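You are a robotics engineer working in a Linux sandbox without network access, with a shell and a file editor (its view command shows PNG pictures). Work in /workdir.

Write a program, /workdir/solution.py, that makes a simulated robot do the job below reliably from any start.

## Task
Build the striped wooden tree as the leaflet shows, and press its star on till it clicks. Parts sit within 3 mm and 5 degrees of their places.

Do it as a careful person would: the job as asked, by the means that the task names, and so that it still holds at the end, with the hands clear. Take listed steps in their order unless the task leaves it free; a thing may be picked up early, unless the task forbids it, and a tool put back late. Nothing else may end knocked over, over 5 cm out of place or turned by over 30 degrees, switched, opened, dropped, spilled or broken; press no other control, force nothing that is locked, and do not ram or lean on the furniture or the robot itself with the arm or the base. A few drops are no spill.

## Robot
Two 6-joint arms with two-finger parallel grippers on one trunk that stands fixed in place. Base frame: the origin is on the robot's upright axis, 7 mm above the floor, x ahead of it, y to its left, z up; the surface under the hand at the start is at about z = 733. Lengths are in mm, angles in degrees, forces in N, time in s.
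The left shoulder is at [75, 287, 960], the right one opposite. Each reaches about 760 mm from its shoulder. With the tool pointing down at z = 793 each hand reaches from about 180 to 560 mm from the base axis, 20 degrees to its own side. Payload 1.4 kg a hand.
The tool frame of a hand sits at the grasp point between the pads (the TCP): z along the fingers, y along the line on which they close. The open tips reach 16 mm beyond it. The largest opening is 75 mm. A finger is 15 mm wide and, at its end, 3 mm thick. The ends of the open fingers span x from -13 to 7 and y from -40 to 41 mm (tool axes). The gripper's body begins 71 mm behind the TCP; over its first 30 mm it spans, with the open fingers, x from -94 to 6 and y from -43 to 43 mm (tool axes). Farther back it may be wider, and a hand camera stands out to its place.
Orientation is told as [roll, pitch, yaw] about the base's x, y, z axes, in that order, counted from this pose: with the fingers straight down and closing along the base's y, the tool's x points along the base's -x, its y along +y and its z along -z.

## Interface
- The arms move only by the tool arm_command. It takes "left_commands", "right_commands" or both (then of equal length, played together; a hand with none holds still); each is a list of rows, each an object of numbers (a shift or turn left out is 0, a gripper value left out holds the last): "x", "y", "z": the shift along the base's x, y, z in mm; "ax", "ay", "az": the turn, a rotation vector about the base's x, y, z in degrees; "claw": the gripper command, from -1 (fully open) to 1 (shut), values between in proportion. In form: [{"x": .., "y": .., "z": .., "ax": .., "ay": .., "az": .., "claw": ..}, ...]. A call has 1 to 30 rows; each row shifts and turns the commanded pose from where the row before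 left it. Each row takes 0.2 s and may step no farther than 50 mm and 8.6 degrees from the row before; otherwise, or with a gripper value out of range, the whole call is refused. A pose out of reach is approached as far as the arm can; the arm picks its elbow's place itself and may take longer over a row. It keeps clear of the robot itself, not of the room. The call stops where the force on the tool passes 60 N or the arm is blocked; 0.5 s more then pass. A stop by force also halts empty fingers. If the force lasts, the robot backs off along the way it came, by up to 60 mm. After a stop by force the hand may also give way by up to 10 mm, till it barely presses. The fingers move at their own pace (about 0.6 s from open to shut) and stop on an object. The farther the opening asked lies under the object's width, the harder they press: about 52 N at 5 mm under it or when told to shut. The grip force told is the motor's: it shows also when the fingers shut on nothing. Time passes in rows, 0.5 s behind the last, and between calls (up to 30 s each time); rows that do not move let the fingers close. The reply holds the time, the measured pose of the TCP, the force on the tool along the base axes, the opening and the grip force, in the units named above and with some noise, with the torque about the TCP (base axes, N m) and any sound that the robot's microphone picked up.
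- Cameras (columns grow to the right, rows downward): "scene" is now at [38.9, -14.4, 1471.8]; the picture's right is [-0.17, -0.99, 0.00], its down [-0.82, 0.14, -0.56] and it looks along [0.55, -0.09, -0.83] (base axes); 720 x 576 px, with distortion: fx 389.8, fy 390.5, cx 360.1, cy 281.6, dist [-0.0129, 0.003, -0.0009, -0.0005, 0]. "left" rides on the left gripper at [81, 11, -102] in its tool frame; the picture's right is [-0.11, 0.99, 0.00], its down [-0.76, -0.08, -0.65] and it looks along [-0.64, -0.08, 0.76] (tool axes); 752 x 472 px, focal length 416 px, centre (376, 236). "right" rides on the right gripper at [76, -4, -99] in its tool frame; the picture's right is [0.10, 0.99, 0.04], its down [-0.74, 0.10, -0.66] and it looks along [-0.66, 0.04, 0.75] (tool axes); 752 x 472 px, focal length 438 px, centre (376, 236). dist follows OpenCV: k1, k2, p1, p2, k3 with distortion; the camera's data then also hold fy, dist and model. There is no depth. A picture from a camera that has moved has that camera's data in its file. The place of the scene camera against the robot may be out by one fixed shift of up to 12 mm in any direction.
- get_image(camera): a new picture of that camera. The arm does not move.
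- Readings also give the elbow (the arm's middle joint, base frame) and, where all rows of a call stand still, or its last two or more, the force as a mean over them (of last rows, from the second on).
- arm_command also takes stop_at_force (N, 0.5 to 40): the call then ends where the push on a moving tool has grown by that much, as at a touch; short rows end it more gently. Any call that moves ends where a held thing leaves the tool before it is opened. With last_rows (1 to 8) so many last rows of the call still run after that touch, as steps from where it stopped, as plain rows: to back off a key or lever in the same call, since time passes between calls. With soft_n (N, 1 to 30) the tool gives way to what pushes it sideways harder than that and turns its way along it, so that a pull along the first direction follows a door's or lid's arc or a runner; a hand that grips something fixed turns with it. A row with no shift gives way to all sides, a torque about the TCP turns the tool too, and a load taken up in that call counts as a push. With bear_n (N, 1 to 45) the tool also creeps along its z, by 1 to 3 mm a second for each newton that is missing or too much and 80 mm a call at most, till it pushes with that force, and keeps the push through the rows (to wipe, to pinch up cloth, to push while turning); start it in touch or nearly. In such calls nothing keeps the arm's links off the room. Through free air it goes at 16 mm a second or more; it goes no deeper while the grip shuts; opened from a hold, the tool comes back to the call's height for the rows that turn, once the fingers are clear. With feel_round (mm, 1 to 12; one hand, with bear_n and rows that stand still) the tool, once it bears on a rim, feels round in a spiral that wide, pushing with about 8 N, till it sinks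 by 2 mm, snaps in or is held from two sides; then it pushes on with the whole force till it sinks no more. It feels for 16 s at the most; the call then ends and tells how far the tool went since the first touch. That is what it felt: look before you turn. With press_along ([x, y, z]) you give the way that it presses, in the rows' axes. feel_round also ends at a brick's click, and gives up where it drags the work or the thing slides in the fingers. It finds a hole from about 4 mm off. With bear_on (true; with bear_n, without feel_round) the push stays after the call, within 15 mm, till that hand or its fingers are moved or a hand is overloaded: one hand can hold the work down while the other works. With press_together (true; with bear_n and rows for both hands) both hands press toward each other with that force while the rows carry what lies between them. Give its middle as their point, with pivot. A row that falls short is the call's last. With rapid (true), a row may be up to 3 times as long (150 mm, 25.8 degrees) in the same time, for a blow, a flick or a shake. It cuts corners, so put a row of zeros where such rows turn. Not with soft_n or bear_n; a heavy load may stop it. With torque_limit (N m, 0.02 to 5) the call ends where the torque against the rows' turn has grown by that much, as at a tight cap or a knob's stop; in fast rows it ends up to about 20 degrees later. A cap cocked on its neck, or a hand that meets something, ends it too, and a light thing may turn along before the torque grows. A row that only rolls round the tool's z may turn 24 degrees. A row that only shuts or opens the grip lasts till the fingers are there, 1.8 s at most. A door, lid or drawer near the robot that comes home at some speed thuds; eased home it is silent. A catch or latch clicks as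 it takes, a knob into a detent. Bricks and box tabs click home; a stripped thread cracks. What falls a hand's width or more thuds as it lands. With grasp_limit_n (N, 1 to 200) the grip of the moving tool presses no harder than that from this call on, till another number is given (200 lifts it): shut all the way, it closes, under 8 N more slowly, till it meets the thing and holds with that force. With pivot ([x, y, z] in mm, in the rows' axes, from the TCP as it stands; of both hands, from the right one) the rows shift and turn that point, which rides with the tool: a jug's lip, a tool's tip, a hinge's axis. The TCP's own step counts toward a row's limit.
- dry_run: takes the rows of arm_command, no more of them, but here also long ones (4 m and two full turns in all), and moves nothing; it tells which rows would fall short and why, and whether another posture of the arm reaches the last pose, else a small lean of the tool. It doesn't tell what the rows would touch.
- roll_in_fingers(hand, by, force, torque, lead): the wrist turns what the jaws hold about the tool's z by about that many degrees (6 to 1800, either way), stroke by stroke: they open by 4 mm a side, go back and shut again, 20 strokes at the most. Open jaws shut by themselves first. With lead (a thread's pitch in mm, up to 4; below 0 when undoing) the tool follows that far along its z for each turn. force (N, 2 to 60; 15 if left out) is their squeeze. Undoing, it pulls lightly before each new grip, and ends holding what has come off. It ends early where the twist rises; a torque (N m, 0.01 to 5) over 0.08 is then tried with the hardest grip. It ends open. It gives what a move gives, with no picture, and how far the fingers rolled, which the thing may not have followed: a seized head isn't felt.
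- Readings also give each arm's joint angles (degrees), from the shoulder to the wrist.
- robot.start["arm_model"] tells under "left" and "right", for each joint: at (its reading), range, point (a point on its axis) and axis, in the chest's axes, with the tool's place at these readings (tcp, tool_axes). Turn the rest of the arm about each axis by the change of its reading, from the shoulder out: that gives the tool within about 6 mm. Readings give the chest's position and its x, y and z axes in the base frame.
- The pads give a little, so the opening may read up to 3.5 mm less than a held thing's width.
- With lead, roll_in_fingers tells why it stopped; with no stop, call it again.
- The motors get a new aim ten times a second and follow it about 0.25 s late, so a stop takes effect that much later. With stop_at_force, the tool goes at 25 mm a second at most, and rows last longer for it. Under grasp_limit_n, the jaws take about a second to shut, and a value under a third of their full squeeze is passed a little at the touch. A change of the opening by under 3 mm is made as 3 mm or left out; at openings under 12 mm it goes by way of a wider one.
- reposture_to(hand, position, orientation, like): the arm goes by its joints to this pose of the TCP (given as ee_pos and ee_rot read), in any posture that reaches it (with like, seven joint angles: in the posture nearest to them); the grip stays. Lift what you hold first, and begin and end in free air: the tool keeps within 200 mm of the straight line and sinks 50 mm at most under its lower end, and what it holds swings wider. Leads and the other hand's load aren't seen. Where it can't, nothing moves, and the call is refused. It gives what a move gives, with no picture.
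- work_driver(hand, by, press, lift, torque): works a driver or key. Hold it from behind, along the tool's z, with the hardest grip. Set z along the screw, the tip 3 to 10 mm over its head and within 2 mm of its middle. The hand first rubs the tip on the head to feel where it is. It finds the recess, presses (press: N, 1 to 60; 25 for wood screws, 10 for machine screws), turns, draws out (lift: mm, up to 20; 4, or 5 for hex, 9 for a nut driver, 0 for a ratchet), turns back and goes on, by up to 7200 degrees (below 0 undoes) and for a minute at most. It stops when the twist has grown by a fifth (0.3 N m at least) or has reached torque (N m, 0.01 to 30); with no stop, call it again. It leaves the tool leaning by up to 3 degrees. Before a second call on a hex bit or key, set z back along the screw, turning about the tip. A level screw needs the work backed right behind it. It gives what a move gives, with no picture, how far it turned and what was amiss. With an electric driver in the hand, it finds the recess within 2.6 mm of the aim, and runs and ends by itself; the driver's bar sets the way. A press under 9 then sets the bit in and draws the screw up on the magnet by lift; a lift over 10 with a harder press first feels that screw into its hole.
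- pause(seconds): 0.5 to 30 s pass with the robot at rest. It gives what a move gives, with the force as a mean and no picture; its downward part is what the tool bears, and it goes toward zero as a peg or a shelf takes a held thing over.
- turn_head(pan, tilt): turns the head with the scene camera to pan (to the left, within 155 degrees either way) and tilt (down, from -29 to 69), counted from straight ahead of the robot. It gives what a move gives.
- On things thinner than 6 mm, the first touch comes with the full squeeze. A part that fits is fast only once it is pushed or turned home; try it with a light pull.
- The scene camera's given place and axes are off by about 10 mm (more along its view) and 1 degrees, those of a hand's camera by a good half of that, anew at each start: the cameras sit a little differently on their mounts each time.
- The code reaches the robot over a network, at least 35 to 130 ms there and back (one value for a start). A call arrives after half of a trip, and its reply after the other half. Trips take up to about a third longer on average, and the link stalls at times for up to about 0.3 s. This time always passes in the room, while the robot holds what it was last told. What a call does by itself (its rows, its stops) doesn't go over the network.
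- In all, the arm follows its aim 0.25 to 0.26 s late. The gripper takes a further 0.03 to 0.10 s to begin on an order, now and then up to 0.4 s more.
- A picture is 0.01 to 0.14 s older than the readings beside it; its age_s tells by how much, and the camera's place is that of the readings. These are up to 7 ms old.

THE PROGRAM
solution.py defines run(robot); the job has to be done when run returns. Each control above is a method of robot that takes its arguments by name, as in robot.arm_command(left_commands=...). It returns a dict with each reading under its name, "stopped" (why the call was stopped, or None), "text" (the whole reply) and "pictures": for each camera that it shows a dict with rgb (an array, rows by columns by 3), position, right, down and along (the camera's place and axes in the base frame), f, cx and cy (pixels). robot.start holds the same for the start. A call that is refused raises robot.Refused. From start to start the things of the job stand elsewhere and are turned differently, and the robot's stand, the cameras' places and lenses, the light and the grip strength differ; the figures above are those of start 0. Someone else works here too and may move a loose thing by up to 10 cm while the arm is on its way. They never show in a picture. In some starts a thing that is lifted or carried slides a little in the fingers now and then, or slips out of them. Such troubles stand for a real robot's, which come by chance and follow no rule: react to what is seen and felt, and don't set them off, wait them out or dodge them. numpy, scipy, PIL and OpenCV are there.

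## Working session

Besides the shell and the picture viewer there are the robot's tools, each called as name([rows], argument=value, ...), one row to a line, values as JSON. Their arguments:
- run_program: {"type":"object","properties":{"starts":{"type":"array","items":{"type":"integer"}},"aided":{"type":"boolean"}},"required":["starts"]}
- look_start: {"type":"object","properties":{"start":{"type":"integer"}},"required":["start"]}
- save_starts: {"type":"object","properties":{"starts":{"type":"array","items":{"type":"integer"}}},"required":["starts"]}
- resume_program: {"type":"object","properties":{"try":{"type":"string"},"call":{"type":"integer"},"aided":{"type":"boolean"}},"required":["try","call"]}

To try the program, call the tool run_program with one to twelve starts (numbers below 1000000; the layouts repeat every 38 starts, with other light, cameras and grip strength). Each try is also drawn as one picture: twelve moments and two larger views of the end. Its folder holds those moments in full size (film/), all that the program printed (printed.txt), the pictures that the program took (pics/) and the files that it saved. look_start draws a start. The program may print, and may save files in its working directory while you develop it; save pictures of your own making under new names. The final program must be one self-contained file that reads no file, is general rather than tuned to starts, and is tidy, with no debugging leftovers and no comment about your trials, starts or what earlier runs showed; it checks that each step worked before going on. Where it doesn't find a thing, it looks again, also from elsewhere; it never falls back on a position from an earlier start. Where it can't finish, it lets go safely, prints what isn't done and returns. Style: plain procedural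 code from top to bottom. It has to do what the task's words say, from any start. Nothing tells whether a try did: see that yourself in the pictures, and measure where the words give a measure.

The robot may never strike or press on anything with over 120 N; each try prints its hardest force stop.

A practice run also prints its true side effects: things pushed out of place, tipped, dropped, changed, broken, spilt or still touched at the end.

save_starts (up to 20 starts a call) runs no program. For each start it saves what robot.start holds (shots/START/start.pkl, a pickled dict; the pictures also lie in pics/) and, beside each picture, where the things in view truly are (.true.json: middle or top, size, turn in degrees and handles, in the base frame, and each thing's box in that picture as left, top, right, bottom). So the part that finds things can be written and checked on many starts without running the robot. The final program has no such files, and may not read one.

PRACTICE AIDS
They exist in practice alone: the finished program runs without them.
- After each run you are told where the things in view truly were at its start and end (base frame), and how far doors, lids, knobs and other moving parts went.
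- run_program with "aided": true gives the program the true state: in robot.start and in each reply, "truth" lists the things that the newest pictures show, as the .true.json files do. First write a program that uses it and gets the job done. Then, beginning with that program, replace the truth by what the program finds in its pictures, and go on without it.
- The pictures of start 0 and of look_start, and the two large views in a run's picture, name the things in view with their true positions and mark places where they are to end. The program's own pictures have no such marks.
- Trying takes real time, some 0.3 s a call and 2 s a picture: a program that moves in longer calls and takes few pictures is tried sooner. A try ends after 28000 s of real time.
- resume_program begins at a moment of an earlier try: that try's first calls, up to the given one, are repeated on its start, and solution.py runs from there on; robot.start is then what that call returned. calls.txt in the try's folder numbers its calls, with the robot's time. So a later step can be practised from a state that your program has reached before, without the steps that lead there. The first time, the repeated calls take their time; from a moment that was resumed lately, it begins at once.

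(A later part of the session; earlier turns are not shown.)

View /workdir/dev/a.png

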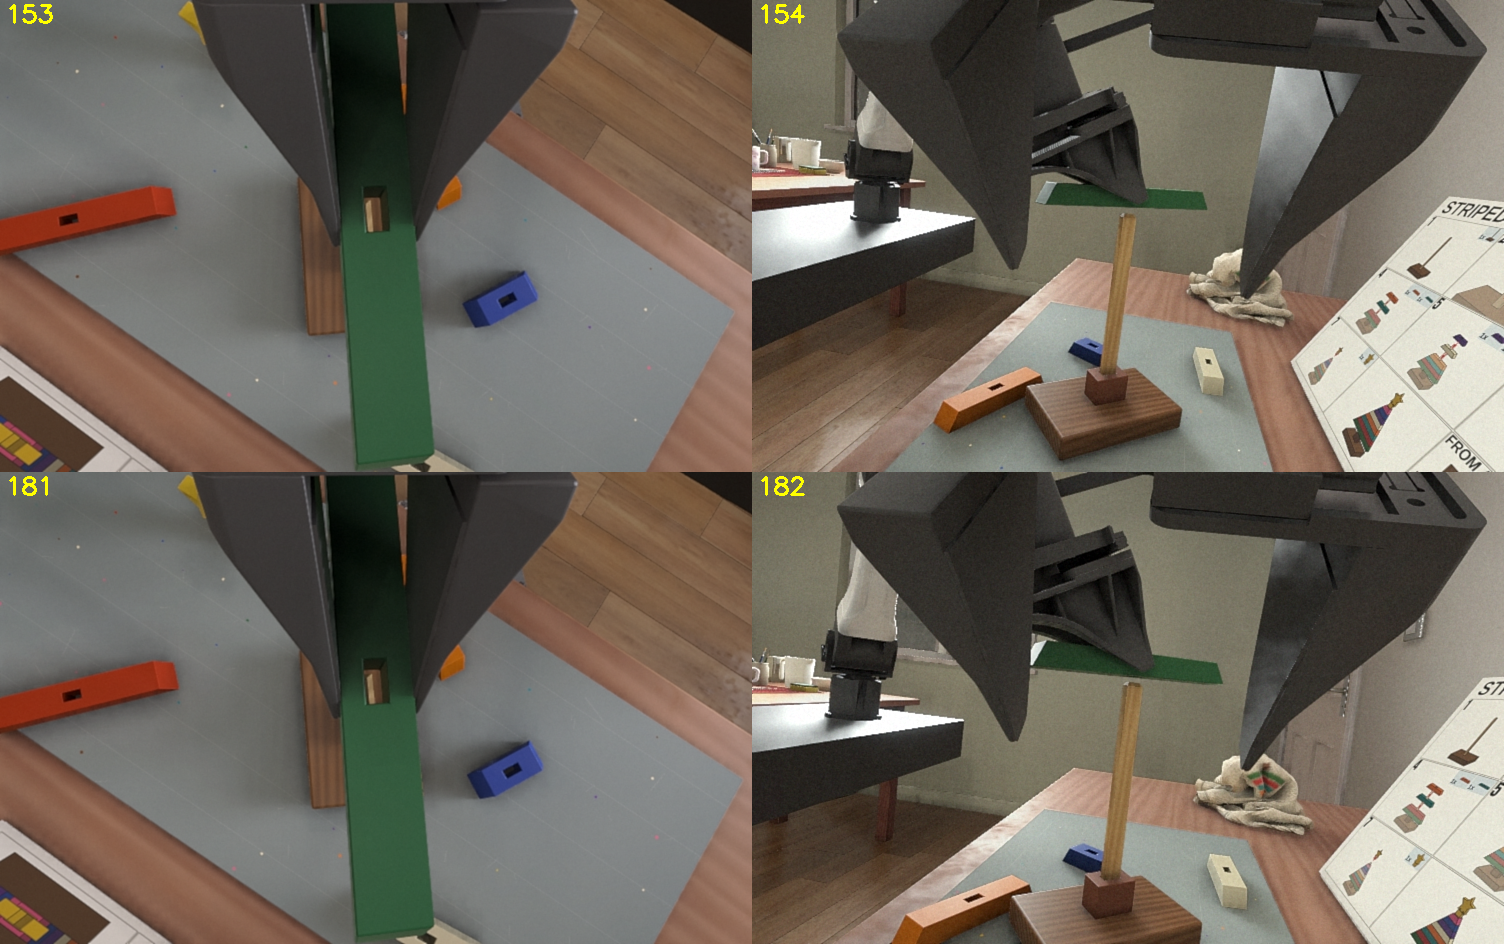

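```bash
cd /workdir && wc -l src/*.py && diff -r src /tmp/src_037 && cat dev/mk.sh && cat dev/x_drop.py && cat src/a_geom.py src/b_shapes.py
```

```text
  105 src/a_geom.py
   75 src/b_shapes.py
   97 src/c_arm.py
  163 src/d_filter.py
  506 src/e_vision.py
  164 src/f_plan.py
  247 src/f_qgrasp.py
  153 src/g_move.py
  520 src/h_task.py
 2030 total
cd /workdir; cat src/*.py dev/hook.py $1 > solution.py; python -c "import solution"
# drops the trunk and the star first, then runs the whole job
_adv = advance
_done = set()
def advance(w, name):
    if name in ('trunk', 'star') and name not in _done and name not in w.missing and w.stand is not None and not any(riders(w, x) for x in HANDS):
        _done.add(name)
        rng = np.random.default_rng(int(abs(w.robot.start['left_ee_pos'][0]) * 10))
        plan = best_grasp(w, name, lambda h, g: abs(g[:, X, Z]) * 10, ASKEW[:1])
        if plan:
            pick(w, plan); h = plan.hand; g = inverse(w.nodes[name].pose)
            P = np.array([p @ shift(z=42) @ spin(Z, way) @ spin(X, r) @ g for p in free_places(w, name) for way in (0, 180) for r in (66, -66)])
            J = readings_for(w, h, P); c = cramp(w, h, J, 40, 5, 30, ignored=[name]) + rng.random(len(P)) * 2
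            if np.isfinite(c.min()):
                go(w, h, J[c.argmin()]); let_go(w, h, name, 16); forget(w, name); _say('=== DROPPED', name)
            return
    return _adv(w, name)
"""Builds the striped wooden tree: trunk, eight slats from the longest up, then the star.

Lengths are in mm, angles in degrees. A pose is a 4 x 4 matrix in the base frame.
A part's own frame has x along its length, z along its hole, and its origin under the hole.
One Kalman filter holds the poses of all parts and the errors of the arms and cameras;
every picture corrects it through the parts' edges.
"""
import contextlib
import copy
import itertools
from types import SimpleNamespace

import cv2
import numpy as np
from scipy.linalg import eigvalsh
from scipy.sparse.csgraph import dijkstra
from scipy.spatial import ConvexHull
from scipy.spatial.transform import Rotation


# ---------------------------------------------------------------- poses

X, Y, Z = 0, 1, 2


def length(vector):
    return np.linalg.norm(vector, axis=-1)


def unit(vector):
    return vector / np.maximum(length(vector), 1e-9)[..., None]


def ramp(value, zero, one):
    return np.clip((value - zero) / (one - zero), 0, 1)


def grid(*ranges):
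    """All combinations of the given values, one to a row."""
    return np.array(list(itertools.product(*ranges)), float)


def pose(place=(0, 0, 0), axes=np.eye(3)):
    result = np.eye(4)
    result[:3, :3], result[:3, 3] = axes, place
    return result


def shift(x=0.0, y=0.0, z=0.0):
    place = np.stack(np.broadcast_arrays(x, y, z), -1)
    result = np.zeros(place.shape[:-1] + (4, 4)) + np.eye(4)
    result[..., :3, 3] = place
    return result


def spin(axis, degrees):
    angle, i, j = np.radians(degrees), (axis + 1) % 3, (axis + 2) % 3
    result = np.zeros(np.shape(angle) + (4, 4)) + np.eye(4)
    result[..., i, i] = result[..., j, j] = np.cos(angle)
    result[..., j, i], result[..., i, j] = np.sin(angle), -np.sin(angle)
    return result


def inverse(frame):
    return np.linalg.inv(frame)


def carried(frame, points):
    """Rows of points given in a frame (or in each of many), told in the frame's parent."""
    return points @ np.swapaxes(frame[..., :3, :3], -1, -2) + frame[..., None, :3, 3]


def turn_of(frame):
    return Rotation.from_matrix(frame[..., :3, :3]).as_rotvec(degrees=True)


def nudged(frame, step):
    """The pose shifted by step[:3] and turned by step[3:6], both in its own axes."""
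    return frame @ pose(step[:3], cv2.Rodrigues(np.radians(step[3:6]))[0])


def step_between(first, second):
    between = inverse(first) @ second
    return np.r_[between[:3, 3], turn_of(between)]


def way_between(first, second):
    """Shift and turn from one pose to another, along the base's axes."""
    return np.r_[second[:3, 3] - first[:3, 3], turn_of(second @ inverse(first))]


def twists(frame):
    """Turns small steps in a frame's own axes into steps about the base's origin."""
    result = np.zeros((6, 6))
    result[:3, :3] = result[3:, 3:] = frame[:3, :3]
    result[:3, 3:] = np.radians(np.cross(frame[:3, 3], frame[:3, :3].T).T)
    return result


def yaw_of(frame):
    return np.degrees(np.arctan2(frame[..., 1, 0], frame[..., 0, 0]))


def tilt_of(frame):
    return np.degrees(np.arccos(np.clip(frame[..., 2, 2], -1, 1)))


# ---------------------------------------------------------------- the kit, at scale 1

SLATS = ["green", "red", "teal", "orange", "cream", "purple", "blue", "pink"]
ORDER = ["trunk"] + SLATS + ["star"]
PARTS = ["foot"] + ORDER
WIDTH, SLAT_HEIGHT, TRUNK_HEIGHT, PLATE_HEIGHT, POST_TOP = 23.45, 17.3, 25.2, 21.5, 201.8
STAR_MIDDLE, STAR_THICKNESS, STAR_WAIST, STAR_GAP = 37.7, 12.9, 31.0, 2.5
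WOOD_WEIGHT = 8e-6  # N for each cubic mm
BOARD_HALF = np.array([151.0, 390.0])

# Hue, how far it may differ from kit to kit, and saturation, all against the board's grey.
COLOURS = {"foot": (24, 24, 0.45), "trunk": (19, 24, 0.42), "green": (127, 32, 0.38), "red": (2, 28, 1.05),
           "teal": (183, 20, 0.62), "orange": (28, 23, 1.1), "cream": (32, 32, 0.17), "purple": (276, 24, 0.49),
           "blue": (222, 20, 0.66), "pink": (334, 22, 0.64), "star": (49, 15, 1.05)}


def ring(long, wide, z):
    return np.array([[1, -1, 0], [1, 1, 0], [-1, 1, 0], [-1, -1, 0]]) * [long / 2, wide / 2, 0] + [0, 0, z]


def loft(rings):
    """Edges (two ends, two face normals) of a body through rings that run anticlockwise about its axis."""
    axis = unit(rings[-1].mean(0) - rings[0].mean(0))
    count = len(rings[0])
    sides = [unit(np.cross(np.roll(a, -1, 0) - a, b - a)) for a, b in zip(rings, rings[1:])]
    layers = [np.tile(-axis, (count, 1))] + sides + [np.tile(axis, (count, 1))]
    edges = []
    for k, points in enumerate(rings):
        for i in range(count):
            edges.append([points[i], points[(i + 1) % count], layers[k][i], layers[k + 1][i]])
            if k < len(sides):
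                edges.append([points[i], rings[k + 1][i], sides[k][i - 1], sides[k][i]])
    return edges


def shape_of(edges, rounding, bodies):
    corners = np.vstack(bodies)
    return SimpleNamespace(
        edges=np.array(edges), rounding=np.broadcast_to(rounding, len(edges)), bodies=bodies,
        planes=[np.unique(ConvexHull(body).equations.round(5), axis=0) for body in bodies],
        corners=corners, size=np.ptp(corners, axis=0),
        weight=WOOD_WEIGHT * sum(ConvexHull(body).volume for body in bodies))


def block_shape(bottom, top, height):
    rings = [ring(bottom, WIDTH, 0), ring(top, WIDTH, height)]
    edges = loft(rings)
    for z, normal in ((0, (0, 0, -1)), (height, (0, 0, 1))):
        hole = ring(14.3, 7.4, z)
        edges += [[a, b, normal, normal] for a, b in zip(hole, np.roll(hole, -1, 0))]
    return shape_of(edges, 0.5, [np.vstack(rings)])


def foot_shape():
    plate = [ring(127.3, 88, 0), ring(127.3, 88, PLATE_HEIGHT)]
    post = [ring(13.5, 6.6, PLATE_HEIGHT), ring(13.5, 6.6, POST_TOP - 2.5), ring(9.5, 2.2, POST_TOP)]
    return shape_of(loft(plate) + loft(post), [2.2] * 12 + [0.4] * 20, [np.vstack(plate), np.vstack(post)])


def star_shape():
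    angle, radius = np.radians(36 * np.arange(10)), np.tile([27.9, 12.9], 5)
    faces = [np.c_[radius * np.sin(angle), np.full(10, y), STAR_MIDDLE + radius * np.cos(angle)]
             for y in (-STAR_THICKNESS / 2, STAR_THICKNESS / 2)]
    socket = [ring(20.8, 15.2, 0), ring(20.8, 15.2, 15.1)]
    neck = [ring(12, 12, 15.1), ring(12, 12, STAR_MIDDLE)]
    rays = [np.vstack([np.vstack([face[[i - 1, i, i + 1]], face.mean(0)]) for face in faces])
            for i in range(0, 10, 2)]
    edges = [edge for edge in loft(faces) if not any(abs(x) < 1 and z < STAR_MIDDLE for x, _, z in edge[:2])]
    return shape_of(edges + loft(socket), 0.4, rays + [np.vstack(socket), np.vstack(neck)])


SHAPES = {"foot": foot_shape(), "trunk": block_shape(33.2, 33.2, TRUNK_HEIGHT), "star": star_shape()}
SHAPES.update({name: block_shape(168 - 17.6 * i, 150.4 - 17.6 * i, SLAT_HEIGHT) for i, name in enumerate(SLATS)})
```

```bash
cd /workdir && cat src/h_task.py
```

```text
# ---------------------------------------------------------------- looking

DISTINCT_FIRST = ["green", "teal", "blue", "purple", "red", "pink", "star", "orange", "foot", "trunk", "cream"]


def look(world, camera):
    """Takes a picture and corrects the state by every part in it; view.seen tells which were as expected."""
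    view = take_view(world, camera)
    if view is None:
        raise Setback(f"the {camera} camera doesn't see the board")
    names = [name for name in DISTINCT_FIRST if name in known_parts(world)]
    view.seen = {name: follow(world, view, name) for name in names}
    if any(view.seen.values()):
        view.seen.update({name: follow(world, view, name) for name in names if view.seen[name] is False})
    if any(view.seen[name] for name in riders(world, "foot")):
        view.seen["foot"] = True
    return view


def look_from(world, hand, posture):
    go(world, hand, posture, WIDEST)
    send(world, hand, [slack(world.arms[hand])])
    return look(world, hand)


def look_at(world, hand, name):
    """Makes sure of a loose part's place with a hand's camera, also if it was moved a little."""
    loosen(world, name, [3, 3, 0.3, 0, 0, 3])
    if name in world.doubted:
        forget(world, name)
    view = look(world, hand)
    if view.seen.get(name, False) is False and not search(world, view, name):
        forget(world, name)
        raise Setback(f"the {name} part is not where it was")


def forget(world, name):
    """A part has to be found anew; the foot is kept clear of at its old place till then."""
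    world.missing.add(name)
    if name != "foot":
        world.nodes[name].parent = world.nodes[name].pose = None


def find_missing(world, view):
    for name in DISTINCT_FIRST:
        if name in world.missing and name != world.offered:
            search(world, view, name)
    if world.peg is None and world.calibrated and "star" not in world.missing:
        world.peg = inverse(world.board) @ where(world, "star")


def sits_on_tree(world, view, name):
    """Whether a part shows in its place on the post. It is then part of the tree, the star only once it has clicked."""
    perched = name == "star" and not world.clicked
    assume(world, name, "foot", shift(z=seat_of(world, name) + 6 * perched), [0.5, 0.5, 1 + 3 * perched, 0.7, 0.7, 2.5])
    if not follow(world, view, name):
        forget(world, name)
        return False
    world.missing.discard(name)
    if perched:
        hand_over(world, name, None)
    return True


def rest(world, hand):
    go(world, hand, REST[hand])
    if world.arms[hand].opening < WIDEST - 3:
        set_fingers(world, hand, WIDEST)


def survey(world):
    """Looks over the table with the empty hands out of the way, and finds the parts that were moved."""
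    for hand in sorted(HANDS, key=lambda hand: -strides(world.arms[hand].joints, REST[hand])):
        if not riders(world, hand):
            rest(world, hand)
    view = look(world, "scene")
    moved = [name for name in riders(world, None) if view.seen[name] is False]
    if "foot" in moved or world.stand is None:
        find_board(world, view)
    for name in moved:
        search(world, view, name)
    find_missing(world, view)


def bearing(hand, point):
    away = point[:2] - SHOULDER[hand][:2]
    return np.degrees(np.arctan2(away[Y], away[X]))


def look_over(world, hand, point, turn=0, tilt=0):
    """A picture of a spot on the table from well above it."""
    distance = 420 if "foot" in world.missing else 300
    return look_from(world, hand, viewpoint(
        world, hand, np.r_[point[:2], world.level], bearing(hand, point) + turn, tilt, distance, 35, 90))


def side_view(world, hand, target):
    """A posture in which a hand's camera sees a point at the tree from that hand's side."""
    heading = (yaw_of(where(world, "foot")) + 90) % 180 - 180 * (hand == "left")
    return viewpoint(world, hand, target, heading, 40, 280, -15, 48)


def inspect_tree(world, name):
    """Sees from either side whether a part that was last known over the post has come to sit on it."""
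    for hand in HANDS:
        with contextlib.suppress(Setback):
            rest(world, OTHER[hand])
            target = where(world, "foot")[:3, 3] + [0, 0, seat_of(world, name) / 2 + 100]
            if sits_on_tree(world, look_from(world, hand, side_view(world, hand, target)), name):
                break
    world.offered = None


def scan(world, name):
    """Looks for a part all over the board and round it with the hands' cameras."""
    spots = carried(world.board, grid((130, -110), (0, -190, -380, 190, 380), [0]))
    for spot in spots:
        hand = HANDS[int(spot[Y] < 0)]
        with contextlib.suppress(Setback):
            rest(world, OTHER[hand])
            find_missing(world, look_over(world, hand, spot, tilt=-10))
        if name not in world.missing:
            return
    world.setbacks += 4
    world.offered = name if name == next_part(world) else None
    raise Setback(f"the {name} part can't be found")


def calibrate(world):
    """Shows the parts to each hand's camera from several sides, so that the filter learns the arms' errors."""
    for hand in HANDS:
        places = np.array([where(world, name)[:2, 3] for name in known_parts(world)])
        nearest = places[length(places - SHOULDER[hand][:2] * [1, 0.6] - [330, 0]).argsort()[:4]]
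        for point, turn, tilt in zip(nearest, (0, 50, -50, 0), (-10, -5, -5, 15)):
            find_missing(world, look_over(world, hand, (point + nearest.mean(0)) / 2, turn, tilt))
        rest(world, hand)
    world.calibrated = True


# ---------------------------------------------------------------- taking and putting down

def approach(world, hand, name, grasp, opening):
    """Brings the tool, step by step and looking each time, to a pose on a loose part."""
    middle = middle_of(world, name, where(world, name))
    heading = yaw_of(where(world, name) @ grasp @ DOWN) + world.dice.uniform(-20, 20) * min(world.setbacks, 5)
    go(world, hand, viewpoint(world, hand, middle, heading, 0, 240 + SHAPES[name].size[Z] / 2), WIDEST)
    send(world, hand, [slack(world.arms[hand])])
    for close in (False, True):
        planned = where(world, name)
        look_at(world, hand, name)
        tool = where(world, name) @ grasp
        if abs(way_between(planned, where(world, name))).max() > 10:
            raise Setback(f"the {name} part lies elsewhere than was thought")
        if close:
            slide(world, hand, shift(z=1) @ tool)
        else:
            go(world, hand, readings_for(world, hand, backed_off(tool)), opening)
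    loosen(world, name, [2, 2, 0.3, 0, 0, 1])
    if look(world, hand).seen[name] is False:
        back_off(world, hand)
        raise Setback(f"the {name} part is not at the fingers")
    settle(world, hand, hand, where(world, name) @ grasp, [1.5, 1.5, 2, 2, 2, 2])


def pick(world, plan):
    """Takes a part and lifts it, unless it is on the post already."""
    hand, name = plan.hand, plan.name
    world.offered, world.offers = name if on_post(world, name) else None, 0
    approach(world, hand, name, plan.grasp, plan.opening)
    set_fingers(world, hand, 0)
    if not -5 < world.arms[hand].opening - plan.width < 10:
        set_fingers(world, hand, max(plan.opening, world.arms[hand].opening + 10))
        back_off(world, hand)
        forget(world, name)
        raise Setback(f"the fingers did not close on the {name} part")
    hand_over(world, name, hand)
    centre_in_fingers(world, name)
    if not world.offered:
        slide(world, hand, shift(z=50) @ where(world, hand))
        if not check_hold(world, hand, name):
            world.offers = MOST_OFFERS


def centre_in_fingers(world, name):
    """Closing pads turn a part's faces flat against them and push it to their middle."""
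    node = world.nodes[name]
    across = node.pose[:3, abs(node.pose[Y, :3]).argmax()]
    squaring = Rotation.align_vectors([[0, np.sign(across[Y]), 0]], [across])[0].as_matrix()
    squared = shift(z=8) @ pose(axes=squaring) @ shift(z=-8) @ node.pose
    centred = shift(y=-middle_of(world, name, squared)[Y]) @ squared
    assume(world, name, node.parent, centred, [2.5, 0.7, 2, 1, 3, 1.3])


def check_hold(world, hand, name):
    """Sees that a part is still in the fingers, and tells whether it is clear how it sits there."""
    loosen(world, name, [1.5, 0.2, 1.5, 0.3, 2, 0.3], where(world, hand))
    view = look(world, hand)
    if world.arms[hand].opening < 2:
        raise Setback(f"the {name} part has slipped from the fingers")
    return view.seen[name] or follow_slid(world, view, hand, name) is not False


def follow_slid(world, view, hand, name):
    """Finds a held part again that may have slid in the fingers."""
    loosen(world, name, [7, 2, 7, 5, 10, 5], where(world, hand))
    return follow(world, view, name)


def let_go(world, hand, name, gap=20):
    """Opens the fingers and backs away; a finger that lies under the part is first drawn out lengthwise."""
    opening = clear_opening(world, name, inverse(world.nodes[name].pose), gap)
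    hand_over(world, name, None)
    set_fingers(world, hand, max(opening, world.arms[hand].opening + gap))
    if abs(where(world, hand)[Z, Y]) > 0.5:
        slide(world, hand, where(world, hand) @ shift(z=-25), 5)
    back_off(world, hand)


def put_down(world, hand, name, places):
    """Sets the held part down at the best of the places."""
    costs, poses = setting_down(world, hand, name, inverse(world.nodes[name].pose)[None], *places)
    if not np.isfinite(costs[0]):
        raise Setback(f"the {name} part can't be set down")
    go(world, hand, readings_for(world, hand, shift(z=45) @ poses[0] @ inverse(world.nodes[name].pose)))
    sure = check_hold(world, hand, name)
    slide(world, hand, poses[0] @ inverse(world.nodes[name].pose), 8)
    settle(world, hand, name, poses[0], [8, 8, 2, 3, 3, 5])
    frame = where(world, name)
    let_go(world, hand, name, 14)
    lay(world, name, shift(*frame[:2, 3], world.level) @ spin(Z, yaw_of(frame)))
    if tilt_of(poses[0]) > 1 or not sure:
        forget(world, name)


def move(world, name, most=np.inf):
    """Moves a part to a better place, if that can be done at no more than the given cost."""
    places = places_for(world, name)
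    plan = len(places[0]) and moving_grasp(world, name, places)
    if not plan or plan.cost > most:
        return False
    pick(world, plan)
    put_down(world, plan.hand, name, places)
    return True


def drag(world, name):
    """Draws a part that no grasp reaches over a free stretch, with the shut fingertips behind it or else on its top."""
    frame = where(world, name)
    ways = [way for way in 70 * unit(free_places(world, name)[:, :2, 3] - frame[:2, 3])
            if free_room(world, name, shift(*np.outer(way, (0.3, 0.6, 0.9, 1.2))) @ frame)[0].min() > 10]
    if not ways or (name == "star" and upright(world, name)):
        return False
    top = np.r_[middle_of(world, name, frame)[:2], carried(frame, SHAPES[name].corners * world.scale)[:, Z].max() + 3]
    hand, way = HANDS[int(top[Y] < 0)], np.r_[ways[0], 0]
    behind = -way / (abs(way @ frame[:3, :3]) / (SHAPES[name].size / 2 + 9)).max()
    hook, turn, pitch, roll = grid((0, 1), range(-45, 46, 15), range(-30, 66, 5), range(-105, 106, 15)).T
    tools = (shift(*(top + np.outer(hook, behind)).T) @ spin(Z, bearing(hand, top) + turn) @ spin(Y, -pitch)
             @ spin(Z, roll) @ DOWN @ shift(z=-17))
    costs = reaching(world, hand, name, tools, 0) + reaching(world, hand, name, pose(way) @ tools, 0)
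    costs += abs(pitch) / 40 + 5 * (1 - hook)
    if not np.isfinite(costs.min()):
        return False
    approach(world, hand, name, inverse(frame) @ tools[costs.argmin()], 0)
    pressing = shift(z=-18) @ where(world, hand)
    slide(world, hand, pressing)
    slide(world, hand, pose(way) @ pressing, 6, start=pressing)
    back_off(world, hand)
    forget(world, name)
    return True


def make_way(world, name):
    """Gets a part to where it can be taken: by moving it, or else a neighbour that is in the way."""
    distances = {other: length(where(world, other)[:2, 3] - where(world, name)[:2, 3]) for other in riders(world, None)}
    neighbours = [other for other in sorted(distances, key=distances.get)[1:] if distances[other] < 200]
    if not (move(world, name) or drag(world, name)
            or any(move(world, other, most) for most in (HOPELESS, np.inf) for other in neighbours)):
        raise Setback(f"the {name} part lies where it can't be taken")


# ---------------------------------------------------------------- building

def watch_post(world, hand, name):
    """Brings the other hand's camera to where it sees the held part and the top of the post."""
    world.offered = name
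    ahead = (where(world, name) - where(world, hand))[:3, 3] * [0.4, 0.4, 0]
    target = where(world, "foot")[:3, 3] + ahead + [0, 0, POST_TOP * world.scale]
    go(world, OTHER[hand], side_view(world, OTHER[hand], target))


def over_post(world, name, height):
    """The pose of a held part in line with the post, at a height above the foot's underside."""
    foot = where(world, "foot")
    return foot @ shift(z=height) @ spin(Z, 180 * (foot[:3, X] @ where(world, name)[:3, X] < 0))


def sunk(world, name):
    """How far a part's underside is below the top of the post."""
    return POST_TOP * world.scale - seen_from(world, "foot", name)[0][Z, 3]


def off_axis(world, name):
    return length(seen_from(world, "foot", name)[0][:2, 3])


def on_post(world, name):
    return name != "foot" and sunk(world, name) > 5.5 and off_axis(world, name) < 6


def watch(world, hand, name):
    """Measures the held part against the post with both hands' cameras."""
    loosen(world, "foot", [1, 1, 0.1, 0, 0, 1])
    sure = check_hold(world, hand, name)
    view = look(world, OTHER[hand])
    if not view.seen["foot"]:
        raise Setback("the foot is not where it was")
    if view.seen[name] is False:
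        view.seen[name] = follow_slid(world, view, hand, name)
    if not (sure or view.seen[name]):
        raise Setback(f"the {name} part does not sit in the fingers as it should")


def shoulder_turn(world, hand, drop):
    """The turn of the shoulder alone that lowers a held part; at the post's height it goes straight down."""
    return np.eye(6)[1] * np.degrees(drop / (length(where(world, "foot")[:2, 3] - SHOULDER[hand][:2]) - 20))


def poised(world, hand, name):
    """The pose of a held part just over the post, set back and leaning so that the dip makes it right."""
    goal = over_post(world, name, POST_TOP * world.scale + POISE)
    outward = spin(Z, bearing(hand, goal[:3, 3]) - yaw_of(goal))
    return goal @ outward @ shift(-0.6) @ spin(Y, -shoulder_turn(world, hand, POISE + DIP)[1]) @ inverse(outward)


def line_up(world, hand, name):
    """Brings the held part's hole just over the post."""
    top, grasp = POST_TOP * world.scale, inverse(world.nodes[name].pose)
    way = 180 * threading(world, hand, name, grasp[None]).argmin()
    go(world, hand, readings_for(world, hand, where(world, "foot") @ shift(z=top + HOVER) @ spin(Z, way) @ grasp))
    watch_post(world, hand, name)
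    for leeway in np.linspace(1, 1.6, 8):
        watch(world, hand, name)
        goal = poised(world, hand, name)
        miss = way_between(where(world, name), goal)
        if max(length(miss[:2]) / (0.7 if world.offers > 1 else 1), abs(miss[Z]) / 5, *abs(miss[3:]) / 2) < leeway:
            return
        if length(miss[:3]) > 8:
            slide(world, hand, goal @ inverse(world.nodes[name].pose), 8)
        settle(world, hand, name, goal, [0.6, 0.6, 3.5, 1.2, 1.2, 1.2])
    raise Setback(f"the {name} part does not come in line with the post")


def wiggle(world, hand, name, force):
    """Pushes the held part lightly down, and to all sides in turn."""
    arm = world.arms[hand]
    angles = np.radians(bearing(hand, where(world, name)[:3, 3]) + 180 + np.r_[0, range(0, 361, 45)])
    ways = np.vstack([np.c_[np.cos(angles) / 2, np.sin(angles) / 2, -np.ones(len(angles))], [0, 0, -1], [0, 0, 0]])
    send(world, hand, slack(arm) + lead_for(hand, arm.joints, world.nodes[name].pose[:3, 3], force * ways))


def dip(world, hand, name):
    """Lowers the held part onto the top of the post, with a wiggle where it catches on the tip."""
    arm = world.arms[hand]
    stickiness, forces, caught = arm.stickiness, [3, 4, 5], False
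    for _ in range(7):
        depth = sunk(world, name)
        if depth > DIP - 3 or off_axis(world, name) > 7 + max(depth, 0):
            break
        if caught and forces:
            wiggle(world, hand, name, forces.pop(0))
            caught = False
        else:
            drop = min(DIP - depth, 11)
            push_joints(world, hand, shoulder_turn(world, hand, drop))
            caught = sunk(world, name) > -2 and (sunk(world, name) < depth + drop / 2 or off_axis(world, name) > 2.5)
    arm.stickiness = np.minimum(arm.stickiness, stickiness + 0.1)
    if sunk(world, name) > 5 and off_axis(world, name) > 2.5:
        height = POST_TOP * world.scale - max(sunk(world, name), DIP)
        settle(world, hand, name, over_post(world, name, height), [2, 2, 3, 2.5, 2.5, 3])


def lead_down(world, hand, name):
    """Leads the held part down the post as far as the hand can follow, or till it binds; let go, it slides on."""
    grasp, top = inverse(world.nodes[name].pose), POST_TOP * world.scale
    first, last = sunk(world, name), top - lowest_hold(world, hand, name, grasp) - 1
    with contextlib.suppress(Setback):
        for depth in np.linspace(first, last, max(int((last - first) / 45 + 1.9), 1))[1:]:
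            slide(world, hand, over_post(world, name, top - depth) @ grasp, 10)
            if sunk(world, name) < depth - 18:
                break


def press_home(world, hand):
    """Gives the star short, straight pushes, each firmer than the last, till it has clicked."""
    arm = world.arms[hand]
    start = slack(arm)
    lead = lead_for(hand, arm.joints + arm.error, world.nodes["star"].pose[:3, 3], [0, 0, -1])
    for peak in STAR_PUSHES:
        forces = np.interp(range(24), (0, 8, 10, 12, 14, 23), (0, STAR_PUSHES[0], peak, peak, STAR_PUSHES[0], 0))
        with contextlib.suppress(Setback):
            send(world, hand, start + np.outer(forces, lead))
        if world.clicked or arm.opening < 2:
            break


def thread(world, hand, name):
    """Puts the held part onto the post and leads it down, or presses it home if it is the star."""
    world.offers += 1
    if on_post(world, name):
        watch_post(world, hand, name)
    else:
        line_up(world, hand, name)
    try:
        dip(world, hand, name)
        watch(world, hand, name)
        if not on_post(world, name):
            raise Setback(f"the {name} part did not go onto the post")
    except Setback:
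        slide(world, hand, over_post(world, name, POST_TOP * world.scale + HOVER) @ inverse(world.nodes[name].pose), 8)
        raise
    if name == "star":
        press_home(world, hand)
    else:
        lead_down(world, hand, name)
    let_go(world, hand, name)
    forget(world, name)
    loosen(world, "foot", [3, 3, 0.1, 0, 0, 3])
    if not any(sits_on_tree(world, look(world, camera), name) for camera in (OTHER[hand], hand)):
        raise Setback(f"the {name} part does not show in its place")
    if name == "star" and not world.clicked:
        raise Setback("the star did not click")


def advance(world, name):
    """Does the next step toward getting a part onto the tree, whichever that is."""
    for hand in HANDS:
        for held in riders(world, hand):
            if (held == name and world.offers < MOST_OFFERS
                    and np.isfinite(threading(world, hand, name, inverse(world.nodes[name].pose)[None]).min())):
                return thread(world, hand, name)
            return put_down(world, hand, held, places_for(world, held))
    if "foot" in world.missing:
        return scan(world, "foot")
    if not world.calibrated:
        return calibrate(world)
    if name in world.missing and name == world.offered:
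        return inspect_tree(world, name)
    if name in world.missing or (world.missing and world.stand is None and not world.setbacks):
        return scan(world, min(world.missing, key=ORDER.index))
    if world.stand is None or abs(way_between(world.stand, where(world, "foot"))[:2]).max() > 35:
        move(world, "foot", effort_after(world, "foot", where(world, "foot")) - 10)
        world.stand = where(world, "foot")
        return None
    plan = direct_grasp(world, name)
    return pick(world, plan) if plan else make_way(world, name)


def note_losses(world):
    """What has slipped from the fingers has to be found again."""
    for hand in HANDS:
        for name in riders(world, hand):
            send(world, hand, [slack(world.arms[hand])])
            if world.arms[hand].opening < 2:
                frame = where(world, name)
                lay(world, name, shift(*frame[:2, 3], world.level) @ spin(Z, yaw_of(frame)))
                forget(world, name)


def raise_arms(world):
    for hand in HANDS:
        raised = joints_for(hand, shift(z=50) @ world.arms[hand].aim)
        glide(world, hand, [np.clip(raised, LOWEST + 4, HIGHEST - 4), REST[hand]], 50)


def add_part(world, name):
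    """Works till a part is on the tree, and tells whether it is."""
    world.setbacks, world.body_margin, steps = 0, BODY_MARGIN, 0
    while steps < MOST_STEPS and world.setbacks < MOST_SETBACKS:
        steps += 1
        try:
            if world.board is None:
                raise_arms(world)
            if world.setbacks:
                note_losses(world)
            if world.setbacks or not any(riders(world, hand) for hand in HANDS):
                survey(world)
            if next_part(world) == name:
                advance(world, name)
        except (Setback, world.robot.Refused) as setback:
            print(f"Trying again: {setback}")
            world.setbacks += 1
        if next_part(world) != name:
            return True
    return False


def stand_clear(world):
    """Sets down what is still held and takes the hands away."""
    for hand in HANDS:
        for name in riders(world, hand):
            with contextlib.suppress(Setback):
                if not on_post(world, name):
                    put_down(world, hand, name, places_for(world, name))
        with contextlib.suppress(Setback):
            for name in riders(world, hand):
                let_go(world, hand, name)
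            rest(world, hand)


def run(robot):
    world = new_world(robot)
    finished = all(add_part(world, name) for name in ORDER)
    if world.board is not None:
        stand_clear(world)
    if finished:
        print("The tree is built and its star has clicked on.")
    else:
        print("Not done; not on the tree:", ", ".join(ORDER[ORDER.index(next_part(world)):]))
```

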